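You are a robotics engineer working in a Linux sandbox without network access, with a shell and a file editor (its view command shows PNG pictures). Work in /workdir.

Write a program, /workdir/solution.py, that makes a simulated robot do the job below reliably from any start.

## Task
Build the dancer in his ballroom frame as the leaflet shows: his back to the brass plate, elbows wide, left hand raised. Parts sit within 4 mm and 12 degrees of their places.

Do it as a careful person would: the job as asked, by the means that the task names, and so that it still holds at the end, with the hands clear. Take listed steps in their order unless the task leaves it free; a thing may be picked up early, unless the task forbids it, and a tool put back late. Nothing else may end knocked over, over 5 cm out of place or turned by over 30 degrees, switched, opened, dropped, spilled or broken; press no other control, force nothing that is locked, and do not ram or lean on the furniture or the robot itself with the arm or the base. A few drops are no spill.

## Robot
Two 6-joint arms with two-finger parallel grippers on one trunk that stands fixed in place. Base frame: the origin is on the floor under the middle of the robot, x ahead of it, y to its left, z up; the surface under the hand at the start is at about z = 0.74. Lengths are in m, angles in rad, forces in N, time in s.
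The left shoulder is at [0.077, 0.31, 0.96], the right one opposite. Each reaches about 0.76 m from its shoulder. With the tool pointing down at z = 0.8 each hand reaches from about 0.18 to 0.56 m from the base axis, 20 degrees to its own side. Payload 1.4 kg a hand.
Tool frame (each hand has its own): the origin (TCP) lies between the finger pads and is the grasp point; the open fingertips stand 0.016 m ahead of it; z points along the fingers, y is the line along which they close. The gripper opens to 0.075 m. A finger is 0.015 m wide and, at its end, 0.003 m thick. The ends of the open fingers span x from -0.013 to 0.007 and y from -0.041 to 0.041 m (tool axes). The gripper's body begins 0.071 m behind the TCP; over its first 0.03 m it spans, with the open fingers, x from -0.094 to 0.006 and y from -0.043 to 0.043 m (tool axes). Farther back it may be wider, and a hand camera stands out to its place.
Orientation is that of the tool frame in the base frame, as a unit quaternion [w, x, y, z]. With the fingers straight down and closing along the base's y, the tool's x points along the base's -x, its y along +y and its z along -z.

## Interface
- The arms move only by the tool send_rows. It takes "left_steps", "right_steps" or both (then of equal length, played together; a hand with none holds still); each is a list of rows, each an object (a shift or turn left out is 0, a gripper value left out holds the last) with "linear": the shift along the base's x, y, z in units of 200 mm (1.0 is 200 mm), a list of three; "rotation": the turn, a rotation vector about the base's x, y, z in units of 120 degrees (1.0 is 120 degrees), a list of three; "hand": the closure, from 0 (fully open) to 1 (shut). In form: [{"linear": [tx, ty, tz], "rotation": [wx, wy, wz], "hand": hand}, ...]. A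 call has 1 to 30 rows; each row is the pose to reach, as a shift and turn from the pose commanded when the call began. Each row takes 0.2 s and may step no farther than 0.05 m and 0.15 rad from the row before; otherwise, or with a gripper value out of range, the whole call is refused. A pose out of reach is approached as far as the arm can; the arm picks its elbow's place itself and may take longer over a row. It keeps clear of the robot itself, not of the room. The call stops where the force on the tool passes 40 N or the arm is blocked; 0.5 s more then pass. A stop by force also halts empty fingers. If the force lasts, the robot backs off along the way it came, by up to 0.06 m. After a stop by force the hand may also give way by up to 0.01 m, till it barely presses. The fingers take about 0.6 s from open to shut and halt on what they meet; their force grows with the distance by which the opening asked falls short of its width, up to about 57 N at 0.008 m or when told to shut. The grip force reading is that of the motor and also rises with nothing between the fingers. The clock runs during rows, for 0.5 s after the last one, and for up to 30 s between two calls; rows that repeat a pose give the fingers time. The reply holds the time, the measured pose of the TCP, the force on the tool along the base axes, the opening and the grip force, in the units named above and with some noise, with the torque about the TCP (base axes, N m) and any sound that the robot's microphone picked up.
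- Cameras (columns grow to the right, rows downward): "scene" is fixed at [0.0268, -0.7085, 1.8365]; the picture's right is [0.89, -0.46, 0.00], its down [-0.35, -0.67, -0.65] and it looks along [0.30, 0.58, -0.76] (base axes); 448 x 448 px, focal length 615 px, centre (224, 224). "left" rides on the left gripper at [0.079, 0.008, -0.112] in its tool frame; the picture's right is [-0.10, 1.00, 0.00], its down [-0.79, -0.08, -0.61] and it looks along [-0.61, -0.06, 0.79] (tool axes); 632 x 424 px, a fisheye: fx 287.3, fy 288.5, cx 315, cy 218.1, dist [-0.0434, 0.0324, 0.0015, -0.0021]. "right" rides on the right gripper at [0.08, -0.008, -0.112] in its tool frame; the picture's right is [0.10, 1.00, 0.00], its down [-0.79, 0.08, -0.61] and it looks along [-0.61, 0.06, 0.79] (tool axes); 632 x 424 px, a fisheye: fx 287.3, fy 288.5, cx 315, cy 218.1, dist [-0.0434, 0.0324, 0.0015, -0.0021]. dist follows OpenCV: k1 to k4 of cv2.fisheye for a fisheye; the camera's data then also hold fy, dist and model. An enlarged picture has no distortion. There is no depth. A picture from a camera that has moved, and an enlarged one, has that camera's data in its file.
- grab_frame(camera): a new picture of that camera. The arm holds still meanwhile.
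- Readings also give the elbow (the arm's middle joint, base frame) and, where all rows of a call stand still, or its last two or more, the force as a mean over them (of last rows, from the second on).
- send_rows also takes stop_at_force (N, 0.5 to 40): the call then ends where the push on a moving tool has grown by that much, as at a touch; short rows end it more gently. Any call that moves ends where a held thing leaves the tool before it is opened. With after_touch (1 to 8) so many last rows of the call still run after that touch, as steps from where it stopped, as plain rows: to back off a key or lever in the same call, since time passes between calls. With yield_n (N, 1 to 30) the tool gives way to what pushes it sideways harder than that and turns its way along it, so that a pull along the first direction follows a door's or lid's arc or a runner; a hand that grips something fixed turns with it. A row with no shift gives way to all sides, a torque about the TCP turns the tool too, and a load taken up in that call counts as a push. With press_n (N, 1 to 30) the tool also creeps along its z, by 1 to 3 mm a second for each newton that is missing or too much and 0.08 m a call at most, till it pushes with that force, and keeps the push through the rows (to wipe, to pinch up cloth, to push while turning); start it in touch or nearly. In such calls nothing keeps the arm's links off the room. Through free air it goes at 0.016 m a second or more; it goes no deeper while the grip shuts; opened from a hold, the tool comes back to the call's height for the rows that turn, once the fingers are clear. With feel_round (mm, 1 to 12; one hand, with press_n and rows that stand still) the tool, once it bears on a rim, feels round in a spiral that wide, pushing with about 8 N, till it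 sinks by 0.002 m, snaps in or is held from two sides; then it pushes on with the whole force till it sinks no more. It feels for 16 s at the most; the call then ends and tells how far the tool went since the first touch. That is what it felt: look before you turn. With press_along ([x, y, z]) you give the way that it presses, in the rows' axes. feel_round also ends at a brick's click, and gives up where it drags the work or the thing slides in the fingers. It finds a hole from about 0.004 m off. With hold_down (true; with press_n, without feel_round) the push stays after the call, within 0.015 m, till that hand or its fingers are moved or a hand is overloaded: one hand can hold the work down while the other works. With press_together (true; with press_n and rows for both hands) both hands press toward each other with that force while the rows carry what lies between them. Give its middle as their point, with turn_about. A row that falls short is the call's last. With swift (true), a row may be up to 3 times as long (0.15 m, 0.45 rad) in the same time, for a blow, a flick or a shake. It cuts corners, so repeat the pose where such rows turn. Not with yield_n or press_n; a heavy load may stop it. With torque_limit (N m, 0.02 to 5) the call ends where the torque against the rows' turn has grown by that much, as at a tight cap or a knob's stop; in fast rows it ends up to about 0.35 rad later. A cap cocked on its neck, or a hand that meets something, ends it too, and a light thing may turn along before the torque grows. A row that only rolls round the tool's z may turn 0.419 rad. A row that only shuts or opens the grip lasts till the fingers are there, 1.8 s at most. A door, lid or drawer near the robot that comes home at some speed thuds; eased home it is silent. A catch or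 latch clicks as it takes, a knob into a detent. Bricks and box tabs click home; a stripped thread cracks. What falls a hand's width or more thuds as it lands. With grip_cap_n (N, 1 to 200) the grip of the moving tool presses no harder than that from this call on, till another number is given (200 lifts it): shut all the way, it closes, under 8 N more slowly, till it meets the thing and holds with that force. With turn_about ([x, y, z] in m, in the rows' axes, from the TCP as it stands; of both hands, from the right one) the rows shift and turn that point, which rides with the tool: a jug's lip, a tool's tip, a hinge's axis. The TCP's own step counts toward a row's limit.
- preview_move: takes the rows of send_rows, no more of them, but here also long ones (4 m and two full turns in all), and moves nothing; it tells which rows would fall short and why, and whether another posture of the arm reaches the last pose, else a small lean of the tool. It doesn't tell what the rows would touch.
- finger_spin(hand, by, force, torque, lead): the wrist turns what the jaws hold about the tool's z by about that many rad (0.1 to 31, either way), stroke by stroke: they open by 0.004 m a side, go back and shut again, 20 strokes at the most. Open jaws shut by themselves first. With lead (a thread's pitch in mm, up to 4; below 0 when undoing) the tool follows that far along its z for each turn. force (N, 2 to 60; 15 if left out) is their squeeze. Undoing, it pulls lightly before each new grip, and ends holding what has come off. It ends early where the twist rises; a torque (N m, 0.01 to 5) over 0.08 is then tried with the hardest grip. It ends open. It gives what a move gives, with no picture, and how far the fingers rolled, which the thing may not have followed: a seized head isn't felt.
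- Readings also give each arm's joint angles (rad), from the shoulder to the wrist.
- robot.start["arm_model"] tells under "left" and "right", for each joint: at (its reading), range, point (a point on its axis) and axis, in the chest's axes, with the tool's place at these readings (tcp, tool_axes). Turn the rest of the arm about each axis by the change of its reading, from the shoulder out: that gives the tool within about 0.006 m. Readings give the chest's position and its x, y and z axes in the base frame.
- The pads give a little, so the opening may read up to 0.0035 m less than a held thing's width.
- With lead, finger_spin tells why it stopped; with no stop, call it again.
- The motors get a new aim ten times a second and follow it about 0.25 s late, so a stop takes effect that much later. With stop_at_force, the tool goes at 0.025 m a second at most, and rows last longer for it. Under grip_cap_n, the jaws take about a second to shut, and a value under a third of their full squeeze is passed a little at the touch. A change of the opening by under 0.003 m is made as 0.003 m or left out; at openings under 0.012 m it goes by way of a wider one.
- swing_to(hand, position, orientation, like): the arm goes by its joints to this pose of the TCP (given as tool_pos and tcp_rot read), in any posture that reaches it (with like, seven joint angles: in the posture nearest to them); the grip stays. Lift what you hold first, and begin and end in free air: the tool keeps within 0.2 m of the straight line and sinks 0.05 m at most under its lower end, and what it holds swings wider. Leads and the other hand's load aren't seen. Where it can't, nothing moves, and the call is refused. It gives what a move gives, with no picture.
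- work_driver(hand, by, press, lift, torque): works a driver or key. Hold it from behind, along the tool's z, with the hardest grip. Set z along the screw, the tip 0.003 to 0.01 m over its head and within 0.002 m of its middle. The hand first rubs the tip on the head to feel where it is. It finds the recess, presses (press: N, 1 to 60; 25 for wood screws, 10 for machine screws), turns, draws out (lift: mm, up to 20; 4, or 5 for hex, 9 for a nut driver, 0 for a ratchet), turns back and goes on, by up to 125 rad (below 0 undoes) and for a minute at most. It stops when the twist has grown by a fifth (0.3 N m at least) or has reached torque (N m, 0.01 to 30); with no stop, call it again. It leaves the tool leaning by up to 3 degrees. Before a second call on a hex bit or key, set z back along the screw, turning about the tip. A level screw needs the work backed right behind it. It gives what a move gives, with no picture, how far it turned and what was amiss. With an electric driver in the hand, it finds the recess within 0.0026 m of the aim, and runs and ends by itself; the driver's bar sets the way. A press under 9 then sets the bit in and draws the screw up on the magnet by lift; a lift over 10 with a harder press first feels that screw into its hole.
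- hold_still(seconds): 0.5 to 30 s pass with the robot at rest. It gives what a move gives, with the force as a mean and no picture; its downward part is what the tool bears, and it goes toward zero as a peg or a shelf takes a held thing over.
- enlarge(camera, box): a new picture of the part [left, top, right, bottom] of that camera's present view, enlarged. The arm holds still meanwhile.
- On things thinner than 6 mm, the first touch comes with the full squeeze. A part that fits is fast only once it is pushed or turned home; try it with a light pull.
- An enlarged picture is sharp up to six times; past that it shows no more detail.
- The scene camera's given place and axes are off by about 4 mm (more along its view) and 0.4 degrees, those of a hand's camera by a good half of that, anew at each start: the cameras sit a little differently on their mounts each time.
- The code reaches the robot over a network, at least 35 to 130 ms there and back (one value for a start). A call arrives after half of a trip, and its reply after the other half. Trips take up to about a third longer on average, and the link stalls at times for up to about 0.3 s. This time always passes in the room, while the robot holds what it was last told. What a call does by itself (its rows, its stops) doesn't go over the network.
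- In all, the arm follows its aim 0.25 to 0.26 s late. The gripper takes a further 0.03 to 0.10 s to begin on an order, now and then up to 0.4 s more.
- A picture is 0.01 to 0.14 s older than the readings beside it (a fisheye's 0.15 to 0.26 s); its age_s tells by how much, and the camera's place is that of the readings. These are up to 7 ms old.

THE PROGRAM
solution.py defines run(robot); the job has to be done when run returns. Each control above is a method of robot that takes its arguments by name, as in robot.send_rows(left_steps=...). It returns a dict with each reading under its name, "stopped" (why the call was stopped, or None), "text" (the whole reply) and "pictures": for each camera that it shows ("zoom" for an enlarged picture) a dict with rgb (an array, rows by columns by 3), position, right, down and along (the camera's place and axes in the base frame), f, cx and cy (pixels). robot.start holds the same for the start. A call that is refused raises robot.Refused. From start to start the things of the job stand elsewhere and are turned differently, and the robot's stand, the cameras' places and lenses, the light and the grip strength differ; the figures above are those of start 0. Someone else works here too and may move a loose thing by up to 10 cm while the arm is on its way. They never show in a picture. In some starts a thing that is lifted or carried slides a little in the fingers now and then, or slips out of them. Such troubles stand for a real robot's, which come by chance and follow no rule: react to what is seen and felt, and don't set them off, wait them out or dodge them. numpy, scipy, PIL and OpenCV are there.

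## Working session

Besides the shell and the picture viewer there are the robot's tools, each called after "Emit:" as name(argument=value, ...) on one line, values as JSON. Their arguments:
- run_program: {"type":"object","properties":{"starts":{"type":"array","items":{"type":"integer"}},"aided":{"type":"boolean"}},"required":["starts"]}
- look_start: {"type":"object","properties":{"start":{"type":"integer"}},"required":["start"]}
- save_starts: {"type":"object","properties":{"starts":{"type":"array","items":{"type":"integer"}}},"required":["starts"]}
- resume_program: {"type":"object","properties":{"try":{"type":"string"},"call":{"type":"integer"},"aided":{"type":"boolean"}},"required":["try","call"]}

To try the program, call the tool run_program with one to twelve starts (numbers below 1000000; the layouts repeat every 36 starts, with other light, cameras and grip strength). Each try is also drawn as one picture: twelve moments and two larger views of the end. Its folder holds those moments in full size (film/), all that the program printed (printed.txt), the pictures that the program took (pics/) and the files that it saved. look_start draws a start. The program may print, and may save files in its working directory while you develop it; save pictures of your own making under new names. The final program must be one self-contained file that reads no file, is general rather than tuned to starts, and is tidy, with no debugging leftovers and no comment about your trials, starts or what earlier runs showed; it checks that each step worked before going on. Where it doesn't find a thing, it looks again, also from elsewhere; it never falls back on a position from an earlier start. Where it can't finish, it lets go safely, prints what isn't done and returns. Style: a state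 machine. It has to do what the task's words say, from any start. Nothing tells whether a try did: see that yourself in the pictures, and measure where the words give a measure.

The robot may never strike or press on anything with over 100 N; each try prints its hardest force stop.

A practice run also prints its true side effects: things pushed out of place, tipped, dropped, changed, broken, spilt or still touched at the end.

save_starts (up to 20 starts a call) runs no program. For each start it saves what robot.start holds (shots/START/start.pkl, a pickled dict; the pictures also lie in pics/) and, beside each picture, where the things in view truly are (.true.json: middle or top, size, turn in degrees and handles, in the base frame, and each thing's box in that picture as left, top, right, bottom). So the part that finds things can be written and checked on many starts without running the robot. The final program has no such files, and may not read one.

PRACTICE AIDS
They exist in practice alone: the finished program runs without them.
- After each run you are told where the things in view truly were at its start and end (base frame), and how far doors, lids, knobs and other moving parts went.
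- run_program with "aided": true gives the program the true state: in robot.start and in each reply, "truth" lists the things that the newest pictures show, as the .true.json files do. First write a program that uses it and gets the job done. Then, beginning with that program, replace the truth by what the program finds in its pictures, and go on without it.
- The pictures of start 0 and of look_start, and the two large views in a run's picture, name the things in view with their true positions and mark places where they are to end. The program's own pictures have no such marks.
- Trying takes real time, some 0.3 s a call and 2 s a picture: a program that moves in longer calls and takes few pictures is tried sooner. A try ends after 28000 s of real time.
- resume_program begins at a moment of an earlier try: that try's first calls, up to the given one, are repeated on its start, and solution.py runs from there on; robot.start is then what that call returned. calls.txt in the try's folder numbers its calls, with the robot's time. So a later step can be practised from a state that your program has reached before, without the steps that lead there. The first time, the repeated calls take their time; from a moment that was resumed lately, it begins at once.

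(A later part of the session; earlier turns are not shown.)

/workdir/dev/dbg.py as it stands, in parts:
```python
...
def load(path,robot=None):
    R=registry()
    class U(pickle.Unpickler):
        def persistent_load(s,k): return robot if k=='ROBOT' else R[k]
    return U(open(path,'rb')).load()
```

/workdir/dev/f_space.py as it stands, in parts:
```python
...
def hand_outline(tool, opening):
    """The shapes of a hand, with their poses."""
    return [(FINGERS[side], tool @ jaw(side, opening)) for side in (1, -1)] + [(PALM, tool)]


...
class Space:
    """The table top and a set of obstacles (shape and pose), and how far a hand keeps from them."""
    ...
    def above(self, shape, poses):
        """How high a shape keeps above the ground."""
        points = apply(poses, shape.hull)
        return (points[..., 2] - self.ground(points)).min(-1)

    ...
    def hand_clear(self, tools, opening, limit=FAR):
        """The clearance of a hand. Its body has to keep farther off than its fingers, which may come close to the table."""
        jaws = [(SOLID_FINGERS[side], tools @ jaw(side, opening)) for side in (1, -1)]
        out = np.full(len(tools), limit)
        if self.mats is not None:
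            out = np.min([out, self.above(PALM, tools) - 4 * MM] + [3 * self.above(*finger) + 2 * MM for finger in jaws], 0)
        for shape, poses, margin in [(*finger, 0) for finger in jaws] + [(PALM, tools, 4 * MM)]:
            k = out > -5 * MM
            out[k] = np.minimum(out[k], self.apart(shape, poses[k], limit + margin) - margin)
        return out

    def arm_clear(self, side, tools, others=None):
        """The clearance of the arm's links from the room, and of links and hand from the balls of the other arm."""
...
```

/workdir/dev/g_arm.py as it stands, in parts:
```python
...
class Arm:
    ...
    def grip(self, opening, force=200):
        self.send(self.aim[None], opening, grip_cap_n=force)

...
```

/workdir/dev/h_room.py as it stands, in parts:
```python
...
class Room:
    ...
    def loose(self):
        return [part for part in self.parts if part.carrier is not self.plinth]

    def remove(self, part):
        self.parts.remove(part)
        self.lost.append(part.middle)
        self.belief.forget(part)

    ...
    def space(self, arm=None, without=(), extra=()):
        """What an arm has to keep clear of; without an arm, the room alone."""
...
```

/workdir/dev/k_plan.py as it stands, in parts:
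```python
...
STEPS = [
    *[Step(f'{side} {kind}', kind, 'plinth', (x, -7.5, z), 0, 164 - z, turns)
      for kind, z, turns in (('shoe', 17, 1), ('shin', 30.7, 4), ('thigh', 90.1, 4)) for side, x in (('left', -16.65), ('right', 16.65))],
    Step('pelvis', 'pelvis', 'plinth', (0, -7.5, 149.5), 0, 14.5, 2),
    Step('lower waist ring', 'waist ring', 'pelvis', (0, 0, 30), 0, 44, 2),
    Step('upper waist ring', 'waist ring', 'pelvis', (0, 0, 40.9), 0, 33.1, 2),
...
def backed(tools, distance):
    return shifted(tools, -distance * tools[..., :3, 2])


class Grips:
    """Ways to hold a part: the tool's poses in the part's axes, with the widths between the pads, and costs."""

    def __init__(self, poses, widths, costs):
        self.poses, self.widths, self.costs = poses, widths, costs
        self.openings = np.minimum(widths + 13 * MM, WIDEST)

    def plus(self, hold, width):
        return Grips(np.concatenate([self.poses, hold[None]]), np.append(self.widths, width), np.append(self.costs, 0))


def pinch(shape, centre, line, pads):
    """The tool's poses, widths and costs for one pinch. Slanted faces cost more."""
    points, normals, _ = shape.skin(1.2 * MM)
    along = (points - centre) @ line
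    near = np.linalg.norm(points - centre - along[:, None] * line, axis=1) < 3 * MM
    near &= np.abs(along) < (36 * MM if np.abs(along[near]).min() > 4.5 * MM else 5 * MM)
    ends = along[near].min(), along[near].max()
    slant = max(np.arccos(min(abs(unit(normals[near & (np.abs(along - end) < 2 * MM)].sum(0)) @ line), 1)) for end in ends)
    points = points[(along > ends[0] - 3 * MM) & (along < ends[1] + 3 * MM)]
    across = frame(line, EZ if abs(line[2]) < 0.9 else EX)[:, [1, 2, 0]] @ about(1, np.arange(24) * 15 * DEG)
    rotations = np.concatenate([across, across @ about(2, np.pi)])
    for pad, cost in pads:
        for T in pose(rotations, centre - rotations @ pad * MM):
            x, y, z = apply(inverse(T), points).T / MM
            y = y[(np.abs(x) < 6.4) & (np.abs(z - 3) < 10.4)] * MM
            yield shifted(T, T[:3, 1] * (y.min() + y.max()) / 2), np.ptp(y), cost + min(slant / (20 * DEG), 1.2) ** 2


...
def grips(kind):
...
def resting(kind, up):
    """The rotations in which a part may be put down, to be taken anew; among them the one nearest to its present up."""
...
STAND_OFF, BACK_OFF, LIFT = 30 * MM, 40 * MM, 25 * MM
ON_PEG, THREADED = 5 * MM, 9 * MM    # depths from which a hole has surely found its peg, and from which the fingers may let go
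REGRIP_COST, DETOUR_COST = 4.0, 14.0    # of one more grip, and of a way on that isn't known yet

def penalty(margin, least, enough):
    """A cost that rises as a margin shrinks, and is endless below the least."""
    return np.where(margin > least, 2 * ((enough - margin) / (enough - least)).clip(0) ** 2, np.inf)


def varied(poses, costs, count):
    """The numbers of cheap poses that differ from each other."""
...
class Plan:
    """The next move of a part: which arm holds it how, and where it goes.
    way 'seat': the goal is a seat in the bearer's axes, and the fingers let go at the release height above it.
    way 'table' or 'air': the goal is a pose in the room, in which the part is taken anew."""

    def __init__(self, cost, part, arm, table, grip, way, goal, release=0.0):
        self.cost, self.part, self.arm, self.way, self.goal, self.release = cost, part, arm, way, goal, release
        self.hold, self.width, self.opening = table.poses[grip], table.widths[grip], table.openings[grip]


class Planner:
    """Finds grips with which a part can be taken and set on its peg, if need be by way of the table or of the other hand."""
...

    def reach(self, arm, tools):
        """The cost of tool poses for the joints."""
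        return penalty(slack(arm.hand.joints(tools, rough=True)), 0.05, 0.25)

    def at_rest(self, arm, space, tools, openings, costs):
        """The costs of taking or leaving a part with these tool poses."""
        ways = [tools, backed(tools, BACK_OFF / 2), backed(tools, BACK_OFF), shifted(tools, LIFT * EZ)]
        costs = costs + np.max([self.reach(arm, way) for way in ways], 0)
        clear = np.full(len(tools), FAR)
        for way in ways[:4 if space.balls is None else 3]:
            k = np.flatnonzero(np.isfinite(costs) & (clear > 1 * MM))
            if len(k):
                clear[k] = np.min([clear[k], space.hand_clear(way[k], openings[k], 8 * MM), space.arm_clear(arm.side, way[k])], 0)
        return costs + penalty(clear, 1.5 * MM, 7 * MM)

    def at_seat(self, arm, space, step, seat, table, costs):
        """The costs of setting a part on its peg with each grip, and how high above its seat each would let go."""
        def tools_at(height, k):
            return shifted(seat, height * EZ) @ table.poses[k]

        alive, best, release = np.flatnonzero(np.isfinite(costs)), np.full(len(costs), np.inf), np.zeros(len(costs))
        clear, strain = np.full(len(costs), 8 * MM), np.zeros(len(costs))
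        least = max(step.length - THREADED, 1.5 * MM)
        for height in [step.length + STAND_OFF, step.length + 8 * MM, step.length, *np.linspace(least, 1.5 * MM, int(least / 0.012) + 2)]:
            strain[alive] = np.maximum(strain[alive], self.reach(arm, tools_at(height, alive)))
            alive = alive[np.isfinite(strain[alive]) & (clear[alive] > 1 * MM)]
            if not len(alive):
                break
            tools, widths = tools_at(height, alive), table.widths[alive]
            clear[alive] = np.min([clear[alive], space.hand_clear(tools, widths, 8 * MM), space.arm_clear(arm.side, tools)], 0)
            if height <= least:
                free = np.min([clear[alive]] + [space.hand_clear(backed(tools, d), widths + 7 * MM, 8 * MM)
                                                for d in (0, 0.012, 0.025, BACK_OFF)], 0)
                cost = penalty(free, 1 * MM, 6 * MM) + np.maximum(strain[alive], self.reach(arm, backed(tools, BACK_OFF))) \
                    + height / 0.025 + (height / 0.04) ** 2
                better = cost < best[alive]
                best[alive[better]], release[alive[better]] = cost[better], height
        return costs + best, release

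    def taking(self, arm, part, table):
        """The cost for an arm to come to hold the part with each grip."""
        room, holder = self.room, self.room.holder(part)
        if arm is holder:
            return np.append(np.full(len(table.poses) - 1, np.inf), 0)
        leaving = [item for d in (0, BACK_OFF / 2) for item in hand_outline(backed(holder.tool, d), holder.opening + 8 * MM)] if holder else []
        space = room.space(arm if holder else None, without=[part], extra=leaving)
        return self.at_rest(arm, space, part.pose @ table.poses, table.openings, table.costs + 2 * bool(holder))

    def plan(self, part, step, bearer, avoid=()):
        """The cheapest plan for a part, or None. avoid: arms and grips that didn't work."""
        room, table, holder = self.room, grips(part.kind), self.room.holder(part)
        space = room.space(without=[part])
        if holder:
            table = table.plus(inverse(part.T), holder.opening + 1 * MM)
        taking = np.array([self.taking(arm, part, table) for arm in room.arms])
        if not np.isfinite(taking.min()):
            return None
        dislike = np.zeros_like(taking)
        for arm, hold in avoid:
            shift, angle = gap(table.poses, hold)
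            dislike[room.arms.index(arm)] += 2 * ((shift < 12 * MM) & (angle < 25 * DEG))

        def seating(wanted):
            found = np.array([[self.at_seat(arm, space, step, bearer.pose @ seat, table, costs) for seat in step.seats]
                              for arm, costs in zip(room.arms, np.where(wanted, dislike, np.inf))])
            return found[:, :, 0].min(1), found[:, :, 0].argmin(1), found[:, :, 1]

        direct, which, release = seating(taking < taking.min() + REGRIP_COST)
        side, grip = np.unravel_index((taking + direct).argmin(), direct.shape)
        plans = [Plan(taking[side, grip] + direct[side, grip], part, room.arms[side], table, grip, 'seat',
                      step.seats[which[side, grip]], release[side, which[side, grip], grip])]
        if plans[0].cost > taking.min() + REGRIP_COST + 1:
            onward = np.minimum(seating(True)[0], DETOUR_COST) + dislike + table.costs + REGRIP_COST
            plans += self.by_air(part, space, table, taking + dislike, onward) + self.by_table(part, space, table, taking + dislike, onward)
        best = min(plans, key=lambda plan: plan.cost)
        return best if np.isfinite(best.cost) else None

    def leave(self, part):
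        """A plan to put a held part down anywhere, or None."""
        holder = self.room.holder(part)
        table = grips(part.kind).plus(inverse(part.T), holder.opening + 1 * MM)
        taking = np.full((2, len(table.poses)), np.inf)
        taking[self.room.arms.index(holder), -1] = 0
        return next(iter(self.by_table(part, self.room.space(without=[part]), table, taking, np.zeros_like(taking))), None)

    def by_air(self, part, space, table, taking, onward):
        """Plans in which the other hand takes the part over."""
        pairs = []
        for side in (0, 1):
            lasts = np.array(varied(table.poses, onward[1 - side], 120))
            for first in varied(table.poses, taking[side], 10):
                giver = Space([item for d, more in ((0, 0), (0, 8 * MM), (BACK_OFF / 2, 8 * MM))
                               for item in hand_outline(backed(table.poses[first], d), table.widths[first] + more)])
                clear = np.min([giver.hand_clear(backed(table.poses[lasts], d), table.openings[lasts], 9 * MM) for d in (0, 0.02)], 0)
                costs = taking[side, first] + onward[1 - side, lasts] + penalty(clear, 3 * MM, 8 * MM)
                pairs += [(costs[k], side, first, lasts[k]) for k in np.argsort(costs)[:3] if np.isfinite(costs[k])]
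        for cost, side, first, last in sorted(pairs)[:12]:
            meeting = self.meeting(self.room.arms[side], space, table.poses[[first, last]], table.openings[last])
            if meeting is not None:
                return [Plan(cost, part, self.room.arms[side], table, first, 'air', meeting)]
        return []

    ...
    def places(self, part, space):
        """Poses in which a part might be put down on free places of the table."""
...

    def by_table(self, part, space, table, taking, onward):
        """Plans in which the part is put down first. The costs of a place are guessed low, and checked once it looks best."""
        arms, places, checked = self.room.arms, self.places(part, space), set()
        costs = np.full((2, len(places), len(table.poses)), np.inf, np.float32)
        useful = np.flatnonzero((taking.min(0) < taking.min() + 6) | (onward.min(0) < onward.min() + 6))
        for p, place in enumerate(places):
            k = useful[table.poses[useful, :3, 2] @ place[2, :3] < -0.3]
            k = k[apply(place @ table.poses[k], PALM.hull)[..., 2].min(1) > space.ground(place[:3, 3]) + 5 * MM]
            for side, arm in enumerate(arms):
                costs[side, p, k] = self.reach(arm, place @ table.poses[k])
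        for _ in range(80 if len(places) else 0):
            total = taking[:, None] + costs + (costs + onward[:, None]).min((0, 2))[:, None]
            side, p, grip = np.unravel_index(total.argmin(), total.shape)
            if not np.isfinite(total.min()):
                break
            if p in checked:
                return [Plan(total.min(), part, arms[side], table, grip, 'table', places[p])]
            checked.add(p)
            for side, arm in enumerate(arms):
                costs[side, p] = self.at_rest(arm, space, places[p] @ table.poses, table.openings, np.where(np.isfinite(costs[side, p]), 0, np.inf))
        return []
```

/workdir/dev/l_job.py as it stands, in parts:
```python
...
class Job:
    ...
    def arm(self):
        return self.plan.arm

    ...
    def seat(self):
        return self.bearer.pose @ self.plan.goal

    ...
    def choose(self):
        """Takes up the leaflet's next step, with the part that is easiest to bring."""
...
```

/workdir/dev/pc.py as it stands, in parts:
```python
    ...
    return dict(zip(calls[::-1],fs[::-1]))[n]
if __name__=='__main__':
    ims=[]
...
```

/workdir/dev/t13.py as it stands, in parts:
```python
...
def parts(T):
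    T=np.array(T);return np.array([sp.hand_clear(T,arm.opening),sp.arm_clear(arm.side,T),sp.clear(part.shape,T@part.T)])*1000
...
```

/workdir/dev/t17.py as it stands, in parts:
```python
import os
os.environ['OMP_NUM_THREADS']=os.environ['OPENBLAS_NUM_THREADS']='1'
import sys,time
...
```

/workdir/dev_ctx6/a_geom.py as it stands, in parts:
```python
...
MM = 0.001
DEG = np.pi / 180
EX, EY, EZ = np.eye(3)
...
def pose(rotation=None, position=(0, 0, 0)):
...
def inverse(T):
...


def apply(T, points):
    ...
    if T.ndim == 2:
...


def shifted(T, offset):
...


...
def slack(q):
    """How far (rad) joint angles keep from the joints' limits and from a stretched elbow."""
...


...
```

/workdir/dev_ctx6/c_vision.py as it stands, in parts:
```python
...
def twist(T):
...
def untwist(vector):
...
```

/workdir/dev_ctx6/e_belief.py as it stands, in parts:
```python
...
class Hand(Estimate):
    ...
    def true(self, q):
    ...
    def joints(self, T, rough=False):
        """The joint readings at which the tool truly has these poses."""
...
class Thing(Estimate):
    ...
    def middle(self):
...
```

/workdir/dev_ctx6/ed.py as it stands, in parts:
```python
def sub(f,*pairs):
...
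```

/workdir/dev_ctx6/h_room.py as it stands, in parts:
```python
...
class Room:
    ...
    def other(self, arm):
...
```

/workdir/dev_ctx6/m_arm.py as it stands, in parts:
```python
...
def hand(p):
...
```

```bash
cd /workdir/dev; cat ed.py; cp -r /workdir/dev /workdir/dev_ctx8_backup; cat > p1.py <<'E'
from ed import sub
sub('k_plan.py',
('''    """Ways to hold a part: the tool's poses in the part's axes, with the widths between the pads, and costs."""

    def __init__(self, poses, widths, costs):
        self.poses, self.widths, self.costs = poses, widths, costs
        self.openings = np.minimum(widths + 13 * MM, WIDEST)

    def plus(self, hold, width):
        return Grips(np.concatenate([self.poses, hold[None]]), np.append(self.widths, width), np.append(self.costs, 0))
''','''    """Ways to hold a part: the tool's poses in the part's axes, with the widths between the pads, and costs.
    A grip that is already taken is known better than one that is planned, and gets some leeway."""

    def __init__(self, poses, widths, costs, leeway=0.0):
        self.poses, self.widths, self.costs = poses, widths, costs
        self.openings = np.minimum(widths + 13 * MM, WIDEST)
        self.leeways = np.append(np.zeros(len(poses) - 1), leeway)

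    def plus(self, hold, width):
        return Grips(np.concatenate([self.poses, hold[None]]), np.append(self.widths, width), np.append(self.costs, 0), 2 * MM)
'''),
('''    """The tool's poses, widths and costs for one pinch. Slanted faces cost more."""''',
 '''    """The tool's poses, widths and costs for one pinch. Slanted faces cost more, and so do pads that
    don't bear opposite each other, since they turn the part."""'''),
('''            x, y, z = apply(inverse(T), points).T / MM
            y = y[(np.abs(x) < 6.4) & (np.abs(z - 3) < 10.4)] * MM
            yield shifted(T, T[:3, 1] * (y.min() + y.max()) / 2), np.ptp(y), cost + min(slant / (20 * DEG), 1.2) ** 2
''','''            local = apply(inverse(T), points)
            local = local[(np.abs(local[:, 0]) < 6.4 * MM) & (np.abs(local[:, 2] - 3 * MM) < 10.4 * MM)]
            y = local[:, 1]
            a, b = local[y < y.min() + 0.5 * MM, ::2], local[y > y.max() - 0.5 * MM, ::2]
            askew = np.linalg.norm(np.maximum(a.min(0) - b.max(0), b.min(0) - a.max(0)).clip(0)) / np.ptp(y)
            yield shifted(T, T[:3, 1] * (y.min() + y.max()) / 2), np.ptp(y), cost + min(slant / (20 * DEG), 1.2) ** 2 + min(askew / 0.2, 1.6) ** 2
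'''),
('REGRIP_COST, DETOUR_COST = 4.0, 14.0 ','REGRIP_COST, DETOUR_COST = 4.0, 25.0 '),
('''    def reach(self, arm, tools):
        """The cost of tool poses for the joints."""
        return penalty(slack(arm.hand.joints(tools, rough=True)), 0.05, 0.25)

    def at_rest(self, arm, space, tools, openings, costs):
        """The costs of taking or leaving a part with these tool poses."""
        ways = [tools, backed(tools, BACK_OFF / 2), backed(tools, BACK_OFF), shifted(tools, LIFT * EZ)]
        costs = costs + np.max([self.reach(arm, way) for way in ways], 0)
''','''    def reach(self, arm, tools, leeways=0):
        """The cost of tool poses for the joints."""
        return penalty(slack(arm.hand.joints(tools, rough=True)) + 15 * leeways, 0.05, 0.25)

    def at_rest(self, arm, space, T, table, costs):
        """The costs of taking or leaving a part in a pose with each grip."""
        tools, openings = T @ table.poses, table.openings
        ways = [tools, backed(tools, BACK_OFF / 2), backed(tools, BACK_OFF), shifted(tools, LIFT * EZ)]
        costs = costs + np.max([self.reach(arm, way, table.leeways) for way in ways], 0)
'''),
('''(clear > 1 * MM))
            if len(k):''','''(clear > -1 * MM))
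            if len(k):'''),
('''        return costs + penalty(clear, 1.5 * MM, 7 * MM)''','''        return costs + penalty(clear + table.leeways, 1.5 * MM, 7 * MM)'''),
('''self.reach(arm, tools_at(height, alive)))''','''self.reach(arm, tools_at(height, alive), table.leeways[alive]))'''),
('''            tools, widths = tools_at(height, alive), table.widths[alive]
            clear[alive] = np.min([clear[alive], space.hand_clear(tools, widths, 8 * MM), space.arm_clear(arm.side, tools)], 0)
''','''            tools, widths, leeways = tools_at(height, alive), table.widths[alive], table.leeways[alive]
            clear[alive] = np.minimum(clear[alive], np.minimum(space.hand_clear(tools, widths, 8 * MM), space.arm_clear(arm.side, tools)) + leeways)
'''),
('''widths + 7 * MM, 8 * MM)
                                                for d''','''widths + 7 * MM, 8 * MM) + leeways
                                                for d'''),
('''self.reach(arm, backed(tools, BACK_OFF))) \\''','''self.reach(arm, backed(tools, BACK_OFF), leeways)) \\'''),
('''        return self.at_rest(arm, space, part.pose @ table.poses, table.openings, table.costs + 2 * bool(holder))''',
 '''        return self.at_rest(arm, space, part.pose, table, table.costs + 2 * bool(holder))'''),
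('''avoid: arms and grips that didn't work."""''','''avoid: arms and grips that were tried before."""'''),
('''(angle < 25 * DEG))

''','''(angle < 25 * DEG))
        if holder:
            dislike[room.arms.index(holder), -1] = max(dislike[room.arms.index(holder), -1] - 2, 0)

'''),
('''            onward = np.minimum(seating(True)[0], DETOUR_COST) + dislike + table.costs + REGRIP_COST
            plans += self.by_air(part, space, table, taking + dislike, onward) + self.by_table(part, space, table, taking + dislike, onward)
''','''            holding, anew = seating(True)[0] - dislike, dislike + table.costs + REGRIP_COST
            for regrips in (1, 2, 3):
                plans += [plan for way in (self.by_air, self.by_table) for plan in way(part, space, table, taking + dislike, holding + anew)]
                if regrips == 3 or min(plan.cost for plan in plans) < taking.min() + (regrips + 2) * REGRIP_COST:
                    break
                holding = np.minimum(holding, self.foresee(part, table, holding + anew)).clip(max=DETOUR_COST if regrips > 1 else np.inf)
'''),
('''    def leave(self, part):
        """A plan to put a held part down anywhere, or None."""''','''    def foresee(self, part, table, onward):
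        """A guess at what it costs to go on from each grip by way of one more regrip.
        onward: the costs of taking the part anew with each grip and going on from there."""
        costs = np.full_like(onward, np.inf)
        for side in (0, 1):
            for last in varied(table.poses, onward[1 - side], 10):
                taker = Space([item for d in (0, 0.02) for item in hand_outline(backed(table.poses[last], d), table.openings[last])])
                clear = taker.hand_clear(table.poses, table.widths + 8 * MM, 9 * MM)
                costs[side] = np.minimum(costs[side], onward[1 - side, last] + 2 + penalty(clear, 3 * MM, 8 * MM))
        for rotation in resting(part.kind, part.pose[2, :3]):
            tools = pose(rotation, -(part.shape.hull @ rotation[2]).min() * EZ) @ table.poses
            lowest = np.min([apply(T, shape.hull)[..., 2].min(1) for shape, T in hand_outline(tools, table.openings)], 0)
            there = penalty(lowest, 0.5 * MM, 3 * MM) + penalty(-tools[:, 2, 2], 0.7, 0.9)
            costs = np.minimum(costs, there + (there + onward).min())
        return costs

    def leave(self, part):
        """A plan to put a held part down anywhere, if need be from a little above the table; or None."""'''),
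('''        return next(iter(self.by_table(part, self.room.space(without=[part]), table, taking, np.zeros_like(taking))), None)
''','''        space = self.room.space(without=[part])
        plans = (plan for drop in (0, 4, 10, 20) for plan in self.by_table(part, space, table, taking, np.zeros_like(taking), drop * MM))
        return next(plans, None)
'''),
('''    def by_table(self, part, space, table, taking, onward):''','''    def by_table(self, part, space, table, taking, onward, drop=0.0):'''),
('''self.room.arms, self.places(part, space), set()''','''self.room.arms, shifted(self.places(part, space), drop * EZ), set()'''),
('''self.at_rest(arm, space, places[p] @ table.poses, table.openings, np.where''','''self.at_rest(arm, space, places[p], table, np.where'''),
('''table, grip, 'table', places[p])]''','''table, grip, 'table', shifted(places[p], -drop * EZ), drop)]'''),
('''    way 'table' or 'air': the goal is a pose in the room, in which the part is taken anew."""''',
 '''    way 'table' or 'air': the goal is a pose in the room, in which the part is taken anew."""'''),
)
sub('f_space.py',('3 * self.above(*finger) + 2 * MM for','2.5 * self.above(*finger) + 0.5 * MM for'))
E
python p1.py; ls ../runs | grep 015; cat sv.py | head -20; grep -n "def shifted" -A6 a_geom.py
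```

```text
def sub(f,*pairs):
    s=open('/workdir/dev/'+f).read()
    for a,b in pairs:
        assert s.count(a)==1,(f,a,s.count(a))
        s=s.replace(a,b)
    open('/workdir/dev/'+f,'w').write(s)
015_start0
015_start15
015_start16
015_start17
015_start2
015_start3
from viz import *
from h_room import *
import dbg,sys,collections
CEN={0: [0.43, 0.18], 1: [0.33, 0.13], 2: [0.43, 0.18], 3: [0.33, 0.18], 4: [0.48, 0.18], 5: [0.43, 0.18], 6: [0.33, 0.13], 7: [0.43, 0.08], 8: [0.43, 0.18], 9: [0.43, 0.08], 10: [0.38, 0.08], 11: [0.48, 0.18], 12: [0.43, 0.18], 13: [0.48, 0.13], 14: [0.48, 0.13], 15: [0.38, 0.18], 16: [0.48, 0.18], 17: [0.33, 0.18]}
def survey(S):
    R,store=dbg.load(f'/workdir/runs/012_start{S}/survey.pkl');sp=R.space();R.unknown=[]
    x,y=grid(np.arange(-.18,.18,.008),np.arange(-.55,.55,.008));G=apply(R.table.T,np.stack([x,y,0*x],1));G=G[sp.ground(G,.01)<.741];V={'left':[],'right':[]}
    store[0]=(store[0][0],'left',None);store[1]=(store[1][0],'right',None)
    for p,h,j in store:
        p.grey=np.zeros(3,np.float32)
        if j is None:
            uv=p.project(G);ok=p.contains(uv);ok[ok]=~p.hidden(G[ok],[(BEAM,np.eye(4))]);V[h]+=list(p.sample(uv[ok][None],1)[0])
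    for arm in R.arms: arm.grey=np.median(V[arm.side],0)
    for p,h,j in store: p.grey=R.arms[h=='right'].grey
    return R,store
def true_parts(S,R):
    out=[]
    for t in truth(S):
        k={'toy shoe':'shoe','pelvis block':'pelvis','chest block':'chest','figure plinth':'plinth'}.get(t['name'],t['name'])
        c=np.array(t['centre']);c[:2]+=R.table.T[:2,3]-CEN[S];out.append((k,c,t['yaw'],t['tilt']))
65:def shifted(T, offset):
66-    out = T.copy()
67-    out[..., :3, 3] += offset
68-    return out
69-
70-
71-def gap(A, B):
```

```bash
cd /workdir/dev; python - <<'E'
from ed import sub
sub('k_plan.py',('''dislike + table.costs + REGRIP_COST
''','''dislike + table.costs + np.where(table.leeways, np.inf, REGRIP_COST)
'''))
E
cat > t5.py <<'E'
import os,glob,sys,time
os.environ['OMP_NUM_THREADS']=os.environ['OPENBLAS_NUM_THREADS']='1'
from l_job import *
import dbg
np.set_printoptions(precision=2,suppress=True,linewidth=200)
def lean(T): return np.degrees(np.arccos(-T[2,2]))
def setq(arm,q): arm.hand.q=q;arm.hand.T=arm.hand.true(q)
def room(S):
    for r in sorted(glob.glob(f'/workdir/runs/0[3-9]*_start{S}/ck')+glob.glob(f'/workdir/runs/029_start{S}/ck'),reverse=True):
        f=sorted(glob.glob(r+'/*choose.pkl'))
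        if f and '030_start12' not in r:
            J=dbg.load(f[0])[0]
            if not J.built: return J.room
    for p in (f'015_start{S}/room.pkl',):
        if os.path.exists('/workdir/runs/'+p): return dbg.load('/workdir/runs/'+p).room
def simulate(R,only=None,noise=1,seed=0):
    P=Planner(R);built={'plinth':R.plinth};loose=list(R.parts);n=0;T0=time.time();rng=np.random.default_rng(seed)
    R.arms[0].other,R.arms[1].other=R.arms[::-1]
    for step in STEPS:
        o='';t=time.time();part=None;avoid=[];bad=False
        for a in R.arms: setq(a,REST[a.side]);a.held=None
        if not [p for p in loose if p.kind==step.kind]: print('  MISSING',step.name);R.parts.append(R.add(step.kind,SHAPES[step.kind],built[step.bearer].pose@step.seat,PLAY));built[step.name]=R.parts[-1];continue
        for hop in range(14 if not only or any(k in step.name for k in only) else 0):
            plans=[P.plan(p,step,built[step.bearer],avoid) for p in ([part] if part else loose) if p.kind==step.kind];plans=[p for p in plans if p]
            if not plans:
                o+=' NONE '+str([(p.middle,p.pose[2,:3]) for p in ([part] if part else loose) if p.kind==step.kind]);bad=True;break
            pl=min(plans,key=lambda p:p.cost);part=pl.part;arm=pl.arm
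            if arm.held is not part:
                n+=1;o+=f' [{arm.side[0]} {pl.way[0]}{pl.cost:.1f} w{pl.width*1000:.0f} l{lean(part.pose@pl.hold):.0f}';avoid.append((arm,pl.hold))
                T=part.pose if arm.other.held else shifted(part.pose,LIFT*EZ)
                setq(arm,arm.hand.joints(T@pl.hold));setq(arm.other,REST[arm.other.side]);arm.opening=pl.width-.001;arm.held=part;arm.other.held=None
                part.put(T@pl.hold@untwist(rng.normal(size=6)*noise*[.001,0,.001,.015,.03,.015])@inverse(pl.hold),arm.hand)
            elif pl.way=='table':
                part.put(pl.goal,R.table);o+=f'>table{pl.cost:.1f} up{pl.goal[2,:3].round(1)}]';arm.held=None;setq(arm,REST[arm.side])
            elif pl.way=='air':
                setq(arm,arm.hand.joints(pl.goal@pl.hold));o+=f'>air{pl.cost:.1f}]'
            else: o+=f'>seat{pl.cost:.1f} l{lean(built[step.bearer].pose@pl.goal@pl.hold):.0f} r{pl.release*1000:.0f}]';break
        else:
            if o: o+=' LOOP';bad=True
        part=part or [p for p in loose if p.kind==step.kind][0]
        part.put(built[step.bearer].pose@step.seat,R.plinth);built[step.name]=part;loose.remove(part)
        if bad or o.count(' [')>2 or (only and o) or time.time()-t>40: print(f'  {step.name:17s}{time.time()-t:3.0f}s',o,flush=True)
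    print('  transfers',n,'time %.0f'%(time.time()-T0),flush=True)
if __name__=='__main__':
    only=[a for a in sys.argv[1:] if not a.isdigit()]
    for S in [int(a) for a in sys.argv[1:] if a.isdigit()]:
        R=room(S)
        if R is None: print('no room',S);continue
        print('start',S,R.plinth.pose[:2,3],'yaw %.0f'%np.degrees(twist(R.plinth.pose)[5]));simulate(R,only)
E
(timeout 570 python t5.py 14 3 15 > /tmp/a.txt 2>&1 &) ; timeout 570 python t5.py 17 16 7 > /tmp/b.txt 2>&1; sleep 5; cat /tmp/a.txt /tmp/b.txt
```

```text
start 14 [0.47 0.13] yaw 2
Traceback (most recent call last):
  File "/workdir/dev/t5.py", line 49, in <module>
    print('start',S,R.plinth.pose[:2,3],'yaw %.0f'%np.degrees(twist(R.plinth.pose)[5]));simulate(R,only)
                                                                                        ~~~~~~~~^^^^^^^^
  File "/workdir/dev/t5.py", line 24, in simulate
    plans=[P.plan(p,step,built[step.bearer],avoid) for p in ([part] if part else loose) if p.kind==step.kind];plans=[p for p in plans if p]
           ~~~~~~^^^^^^^^^^^^^^^^^^^^^^^^^^^^^^^^^
  File "/workdir/dev/k_plan.py", line 256, in plan
    plans += [plan for way in (self.by_air, self.by_table) for plan in way(part, space, table, taking + dislike, holding + anew)]
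                                                                       ~~~^^^^^^^^^^^^^^^^^^^^^^^^^^^^^^^^^^^^^^^^^^^^^^^^^^^^^^
  File "/workdir/dev/k_plan.py", line 297, in by_air
    clear = np.min([giver.hand_clear(backed(table.poses[lasts], d), table.openings[lasts], 9 * MM) for d in (0, 0.02)], 0)
                                            ~~~~~~~~~~~^^^^^^^
IndexError: arrays used as indices must be of integer (or boolean) type
start 17 [0.36 0.14] yaw 50
Traceback (most recent call last):
  File "/workdir/dev/t5.py", line 49, in <module>
    print('start',S,R.plinth.pose[:2,3],'yaw %.0f'%np.degrees(twist(R.plinth.pose)[5]));simulate(R,only)
                                                                                        ~~~~~~~~^^^^^^^^
  File "/workdir/dev/t5.py", line 24, in simulate
    plans=[P.plan(p,step,built[step.bearer],avoid) for p in ([part] if part else loose) if p.kind==step.kind];plans=[p for p in plans if p]
           ~~~~~~^^^^^^^^^^^^^^^^^^^^^^^^^^^^^^^^^
  File "/workdir/dev/k_plan.py", line 256, in plan
    plans += [plan for way in (self.by_air, self.by_table) for plan in way(part, space, table, taking + dislike, holding + anew)]
                                                                       ~~~^^^^^^^^^^^^^^^^^^^^^^^^^^^^^^^^^^^^^^^^^^^^^^^^^^^^^^
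  File "/workdir/dev/k_plan.py", line 297, in by_air
    clear = np.min([giver.hand_clear(backed(table.poses[lasts], d), table.openings[lasts], 9 * MM) for d in (0, 0.02)], 0)
                                            ~~~~~~~~~~~^^^^^^^
IndexError: arrays used as indices must be of integer (or boolean) type
```

```bash
cd /workdir/dev; python - <<'E'
from ed import sub
sub('k_plan.py',('''            for first in varied(table.poses, taking[side], 10):''','''            for first in varied(table.poses, taking[side], 10 if len(lasts) else 0):'''))
E
(timeout 570 python t5.py 14 3 15 > /tmp/a.txt 2>&1 &) ; timeout 570 python t5.py 17 16 7 > /tmp/b.txt 2>&1; sleep 5; cat /tmp/a.txt /tmp/b.txt
```

```text
start 14 [0.47 0.13] yaw 2
  right scapula      7s  [r a11.1 w19 l30>air11.1] [l t9.5 w4 l23>table5.8 up[-0.7 -0.1  0.7]] [l s1.8 w36 l4>seat0.7 l45 r15]
  transfers 28 time 86
start 3 [0.34 0.18] yaw -12
  left scapula       0s  NONE [(array([0.23, 0.25, 0.74]), array([ 0.71, -0.08,  0.7 ]))]
  raised hand       15s  [l t20.1 w13 l0 NONE [(array([0.38, 0.58, 0.79]), array([0.02, 0.01, 1.  ]))]
  level hand         0s  NONE [(array([ 0.18, -0.12,  0.75]), array([-0.16,  0.99,  0.01]))]
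  transfers 20 time 107
start 15 [0.39 0.16] yaw 32
  right scapula     19s  [l a10.6 w19 l45>air10.9] [r t10.0 w36 l76>table6.4 up[-0.7 -0.1  0.7]] [r s2.4 w36 l15>seat0.9 l59 r15]
start 17 [0.36 0.14] yaw 50
  right scapula     13s  [r a11.4 w19 l31>air11.1] [l t10.4 w36 l70>table6.6 up[-0.7 -0.1  0.7]] [r s2.4 w36 l15>seat0.9 l61 r15]
  transfers 29 time 108
start 16 [0.45 0.18] yaw -90
  left scapula      47s  [l t30.7 w4 l30>air29.1]>air29.1]>air29.1]>air29.1]>air29.1]>air29.1]>air29.1]>air29.1]>air29.1]>air29.1]>air29.1]>air29.1]>air29.1] LOOP
  transfers 22 time 90
start 7 [0.46 0.08] yaw -81
  level forearm     31s  [r a10.2 w19 l16>air9.7] [l t7.6 w18 l64>table5.5 up[ 0. -1.  0.]] [r s1.5 w18 l30>seat0.1 l91 r2]
  transfers 25 time 106
```

```bash
cd /workdir/dev; cat /tmp/a.txt | tail -4; cat > t18.py <<'E'
from t5 import *
def why(R,part):
    P=Planner(R);table=grips(part.kind);space=R.space(without=[part])
    print(part.kind,part.middle*1000,'up',part.pose[2,:3])
    tools=part.pose@table.poses
    for arm in R.arms:
        ways=dict(at=tools,b20=backed(tools,.02),b40=backed(tools,.04),lift=shifted(tools,LIFT*EZ))
        ok=np.ones(len(tools),bool);s=''
        for k,w in ways.items():
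            ok&=np.isfinite(P.reach(arm,w));s+=f' reach-{k} {ok.sum()}'
        ground=np.min([space.above(SOLID_FINGERS[d],tools@jaw(d,table.openings)) for d in (1,-1)],0)
        ok&=(ground>0.4*MM)&(space.above(PALM,tools)>5.5*MM);s+=f' ground {ok.sum()}'
        for k,w in ways.items():
            if not ok.any(): break
            i=np.flatnonzero(ok);h=space.hand_clear(w[i],table.openings[i],8*MM);a=space.arm_clear(arm.side,w[i])
            s+=f' | {k} hand {(h>1.5*MM).sum()} ({h.max()*1000:.1f}) arm {(a>1.5*MM).sum()} ({a.max()*1000:.1f}) both({np.minimum(h,a).max()*1000:.1f})';ok[i]=(h>1.5*MM)&(a>1.5*MM)
        print('  ',arm.side,s)
if __name__=='__main__':
    R=room(int(sys.argv[1]))
    for p in R.parts:
        if any(k in p.kind for k in sys.argv[2:]): why(R,p)
    print([(p.kind,(p.middle[:2]*1000).round()) for p in R.parts])
E
python t18.py 3 "left scap" hand
```

```text
  transfers 20 time 107
start 15 [0.39 0.16] yaw 32
  right scapula     19s  [l a10.6 w19 l45>air10.9] [r t10.0 w36 l76>table6.4 up[-0.7 -0.1  0.7]] [r s2.4 w36 l15>seat0.9 l59 r15]
  transfers 30 time 131
left scapula [230.   245.11 744.71] up [ 0.71 -0.08  0.7 ]
   left  reach-at 175 reach-b20 155 reach-b40 137 reach-lift 137 ground 19 | at hand 2 (8.0) arm 0 (-1.3) both(-3.7)
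   right  reach-at 43 reach-b20 37 reach-b40 34 reach-lift 34 ground 0
level hand [ 176.09 -121.02  746.54] up [-0.16  0.99  0.01]
   left  reach-at 234 reach-b20 223 reach-b40 195 reach-lift 195 ground 0
   right  reach-at 352 reach-b20 287 reach-b40 211 reach-lift 210 ground 0
raised hand [383.57 582.69 760.41] up [ 0. -0.  1.]
   left  reach-at 410 reach-b20 396 reach-b40 366 reach-lift 366 ground 207 | at hand 148 (8.0) arm 204 (147.4) both(8.0) | b20 hand 145 (8.0) arm 145 (166.5) both(8.0) | b40 hand 145 (8.0) arm 145 (184.1) both(8.0) | lift hand 145 (8.0) arm 145 (172.4) both(8.0)
   right  reach-at 0 reach-b20 0 reach-b40 0 reach-lift 0 ground 0
[('chest', array([438., -11.])), ('upper arm', array([287., -20.])), ('level forearm', array([ 324., -208.])), ('pelvis', array([493., 381.])), ('waist ring', array([221., -70.])), ('left scapula', array([230., 245.])), ('waist ring', array([222., 440.])), ('right scapula', array([356.,  -7.])), ('head', array([ 457., -213.])), ('thigh', array([ 389., -208.])), ('shoe', array([205., 345.])), ('shoe', array([196.,   5.])), ('thigh', array([279., 602.])), ('level hand', array([ 176., -121.])), ('raised hand', array([384., 583.])), ('upper arm', array([291., 391.])), ('shin', array([341., -68.])), ('shin', array([442., 467.])), ('neck ring', array([210., 586.])), ('raised forearm', array([352., 535.]))]
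```

```bash
cd /workdir/dev; python - <<'E'
from ed import sub
sub('k_plan.py',('''        return self.at_rest(arm, space, part.pose, table, table.costs + 2 * bool(holder))''',
'''        points = apply(part.pose, part.shape.hull)
        hover = (points[:, 2] - space.ground(points, -3 * MM)).min()
        lying = shifted(part.pose, -hover * EZ) if hover < 3 * MM else part.pose
        return self.at_rest(arm, space, lying, table, table.costs + 2 * bool(holder))'''))
sub('t18.py',('''    tools=part.pose@table.poses''','''    pts=apply(part.pose,part.shape.hull);hv=(pts[:,2]-space.ground(pts,-3*MM)).min();print('hover',hv*1000)
    tools=shifted(part.pose,-hv*EZ*(hv<3*MM))@table.poses'''))
E
python t18.py 3 "left scap" "level hand" | head -8; cat > t19.py <<'E'
from t5 import *
def seatwhy(R,name,show=12):
    P=Planner(R);built={'plinth':R.plinth}
    for step in STEPS:
        part=next(p for p in R.loose if p.kind==step.kind)
        if step.name==name: break
        part.put(built[step.bearer].pose@step.seat,R.plinth);built[step.name]=part
    table=grips(part.kind);space=R.space(without=[part]);seat=built[step.bearer].pose@step.seat
    print(name,seat[:3,3],'x axis',seat[:3,0],len(table.poses))
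    for arm in R.arms:
        c,r=P.at_seat(arm,space,step,seat,table,np.zeros(len(table.poses)))
        t=shifted(seat,max(step.length-THREADED,1.5*MM)*EZ)@table.poses
        sl=slack(arm.hand.joints(t,rough=True));sl2=slack(arm.hand.joints(shifted(seat,(step.length+STAND_OFF)*EZ)@table.poses,rough=True))
        hc=space.hand_clear(t,table.widths+7*MM,8*MM)
        print(arm.side,'ok',np.isfinite(c).sum(),c.min(),'reach',(sl>.05).sum(),'clear',(hc>1*MM).sum(),'both',((sl>.05)&(hc>1*MM)).sum())
        for k in np.argsort(-np.minimum(np.minimum(sl,sl2)/0.05,hc/MM))[:show]: print('  ',k,(table.poses[k,:3,3]*1000).round(),'z',table.poses[k,:3,2],'y',table.poses[k,:3,1],'clear %.1f slack %.2f %.2f cost %.1f %.1f'%(hc[k]*1000,sl[k],sl2[k],table.costs[k],c[k]))
if __name__=='__main__': seatwhy(room(int(sys.argv[1])),sys.argv[2],6)
E
python t19.py 16 "left scapula"; python t19.py 3 "raised hand"
```

```text
left scapula [230.   245.11 744.71] up [ 0.71 -0.08  0.7 ]
hover -1.1836905935859177
   left  reach-at 175 reach-b20 155 reach-b40 137 reach-lift 137 ground 23 | at hand 2 (8.0) arm 0 (-1.0) both(-2.9)
   right  reach-at 43 reach-b20 37 reach-b40 34 reach-lift 34 ground 0
level hand [ 176.09 -121.02  746.54] up [-0.16  0.99  0.01]
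hover -0.584689498287716
   left  reach-at 234 reach-b20 223 reach-b40 195 reach-lift 195 ground 0
   right  reach-at 351 reach-b20 286 reach-b40 211 reach-lift 210 ground 0
left scapula [0.44 0.21 0.98] x axis [ 0. -1.  0.] 737
left ok 0 inf reach 54 clear 111 both 33
   238 [-2. -8.  6.] z [ 0.71  0.   -0.71] y [ 0. -1.  0.] clear 2.4 slack 0.19 0.04 cost 0.1 inf
   483 [-11. -15.   4.] z [0.97 0.26 0.  ] y [ 0. -0. -1.] clear 1.0 slack 0.03 0.03 cost 1.0 inf
   286 [-6. -8. 10.] z [ 0.71  0.   -0.71] y [ 0. -1.  0.] clear 5.5 slack 0.17 0.02 cost 0.3 inf
   237 [-3. -8.  5.] z [ 0.87  0.   -0.5 ] y [ 0. -1.  0.] clear 2.5 slack 0.15 0.01 cost 0.1 inf
   239 [-1. -8.  6.] z [ 0.5   0.   -0.87] y [ 0. -1.  0.] clear 2.9 slack 0.17 0.01 cost 0.1 inf
   382 [-10.  -8.   9.] z [ 0.71  0.   -0.71] y [ 0. -1.  0.] clear 7.4 slack 0.16 0.01 cost 0.8 inf
right ok 0 inf reach 60 clear 111 both 4
   390 [10. -8. 10.] z [-0.97  0.   -0.26] y [ 0. -1. -0.] clear 0.1 slack 0.35 0.28 cost 0.8 inf
   696 [ 27. -24.   7.] z [-0.87  0.   -0.5 ] y [ 0. -1. -0.] clear -1.1 slack 0.22 0.10 cost 1.3 inf
   732 [ 28. -24.   3.] z [-0.87  0.   -0.5 ] y [ 0. -1. -0.] clear -1.1 slack 0.23 0.12 cost 1.5 inf
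   716 [ 27. -24.   7.] z [-0.97  0.   -0.26] y [ 0. -1. -0.] clear -1.2 slack 0.43 0.37 cost 1.5 inf
   246 [ 3. -8.  5.] z [-0.97  0.   -0.26] y [ 0. -1. -0.] clear -1.5 slack 0.34 0.27 cost 0.1 inf
   342 [11. -8.  7.] z [-0.97  0.   -0.26] y [ 0. -1. -0.] clear -1.5 slack 0.35 0.29 cost 0.6 inf
raised hand [0.25 0.21 1.05] x axis [-0.89  0.46  0.  ] 1391
left ok 1 0.17333560929886094 reach 1 clear 954 both 1
   1388 [10. -0. 33.] z [-0.97  0.   -0.26] y [ 0. -1. -0.] clear 8.0 slack 0.30 0.40 cost 1.6 0.2
   1389 [11. -0. 30.] z [-1.  0. -0.] y [ 0. -1. -0.] clear 8.0 slack 0.02 0.14 cost 1.6 inf
   10 [ 1.  1. 10.] z [-0.25 -0.43 -0.87] y [ 0.87 -0.5   0.  ] clear 1.6 slack 0.04 -0.10 cost 0.4 inf
   9 [1. 2. 9.] z [-0.35 -0.61 -0.71] y [ 0.87 -0.5   0.  ] clear 2.5 slack 0.02 -0.12 cost 0.4 inf
   1002 [ 1. -4. 14.] z [-0.25  0.43 -0.87] y [-0.87 -0.5  -0.  ] clear 3.7 slack 0.01 -0.14 cost 3.0 inf
   179 [ 4.  7. 15.] z [-0.25 -0.43 -0.87] y [ 0.87 -0.5   0.  ] clear 3.6 slack 0.00 -0.14 cost 1.1 inf
right ok 90 0.061406249999999996 reach 145 clear 954 both 145
   1293 [ 0. 10. 26.] z [ 0.   -0.97 -0.26] y [1. 0. 0.] clear 8.0 slack 0.62 0.55 cost 1.2 0.1
   1292 [-0. 11. 23.] z [ 0. -1.  0.] y [1. 0. 0.] clear 8.0 slack 0.76 0.71 cost 1.2 0.1
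   1291 [-0. 12. 21.] z [ 0.   -0.97  0.26] y [1. 0. 0.] clear 8.0 slack 0.36 0.52 cost 1.2 0.1
   1148 [-0.  3. 20.] z [ 0. -1.  0.] y [1. 0. 0.] clear 6.9 slack 0.75 0.70 cost 0.5 0.1
   1147 [-0.  3. 19.] z [ 0.   -0.97  0.26] y [1. 0. 0.] clear 6.8 slack 0.36 0.52 cost 0.5 0.1
   1196 [-0.  8. 20.] z [ 0. -1.  0.] y [1. 0. 0.] clear 6.8 slack 0.76 0.71 cost 0.6 0.1
```

```bash
cd /workdir/dev; cat > t20.py <<'E'
from t5 import *
R=room(int(sys.argv[1]));name=sys.argv[2];R.arms[0].other,R.arms[1].other=R.arms[::-1]
P=Planner(R);built={'plinth':R.plinth}
for a in R.arms: setq(a,REST[a.side])
for step in STEPS:
    part=next(p for p in R.loose if p.kind==step.kind)
    if step.name==name: break
    part.put(built[step.bearer].pose@step.seat,R.plinth);built[step.name]=part
for f in ('by_air','by_table','foresee','places'):
    def wrap(f=f,g=getattr(Planner,f)):
        def h(*a,**k):
            t=time.time();r=g(*a,**k)
            print('  ',f,'%.1fs'%(time.time()-t),[(p.arm.side,p.cost) for p in r] if f[0]=='b' else (np.isfinite(r).sum(1),r.min(1)) if f[0]=='f' else (len(r),np.unique(r[:,:2,3].round(2),axis=0)[::8].tolist()));return r
        return h
    setattr(Planner,f,wrap())
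table=grips(part.kind)
print([(a.side,np.isfinite(t).sum(),t.min()) for a in R.arms for t in [P.taking(a,part,table)]])
pl=P.plan(part,step,built[step.bearer]);print(pl and (pl.way,pl.cost,pl.goal,pl.hold))
E
python t20.py 3 "raised hand"
```

```text
[('left', np.int64(161), np.float64(0.465146217957902)), ('right', np.int64(0), np.float64(inf))]
   by_air 0.5s []
   places 0.0s (216, [[0.25, -0.08], [0.27, -0.06], [0.29, -0.15], [0.3, -0.12], [0.31, 0.27], [0.32, 0.29], [0.35, 0.27], [0.37, 0.28], [0.51, -0.0], [0.52, 0.2], [0.53, 0.2], [0.54, 0.22]])
   by_table 0.1s []
   foresee 2.2s (array([  6, 678]), array([7.75, 7.8 ]))
   by_air 0.6s [('left', np.float64(13.645862453756322))]
   places 0.0s (216, [[0.25, -0.08], [0.27, -0.06], [0.29, -0.15], [0.3, -0.12], [0.31, 0.27], [0.32, 0.29], [0.35, 0.27], [0.37, 0.28], [0.51, -0.0], [0.52, 0.2], [0.53, 0.2], [0.54, 0.22]])
   by_table 0.2s []
('air', np.float64(13.645862453756322), array([[ 0.31, -0.95, -0.08,  0.33],
       [ 0.01, -0.08,  1.  , -0.09],
       [-0.95, -0.31, -0.01,  1.07],
       [ 0.  ,  0.  ,  0.  ,  1.  ]]), array([[ 0.  ,  1.  ,  0.  , -0.  ],
       [ 0.97,  0.  ,  0.26, -0.  ],
       [ 0.26,  0.  , -0.97,  0.03],
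       [ 0.  ,  0.  ,  0.  ,  1.  ]]))
```

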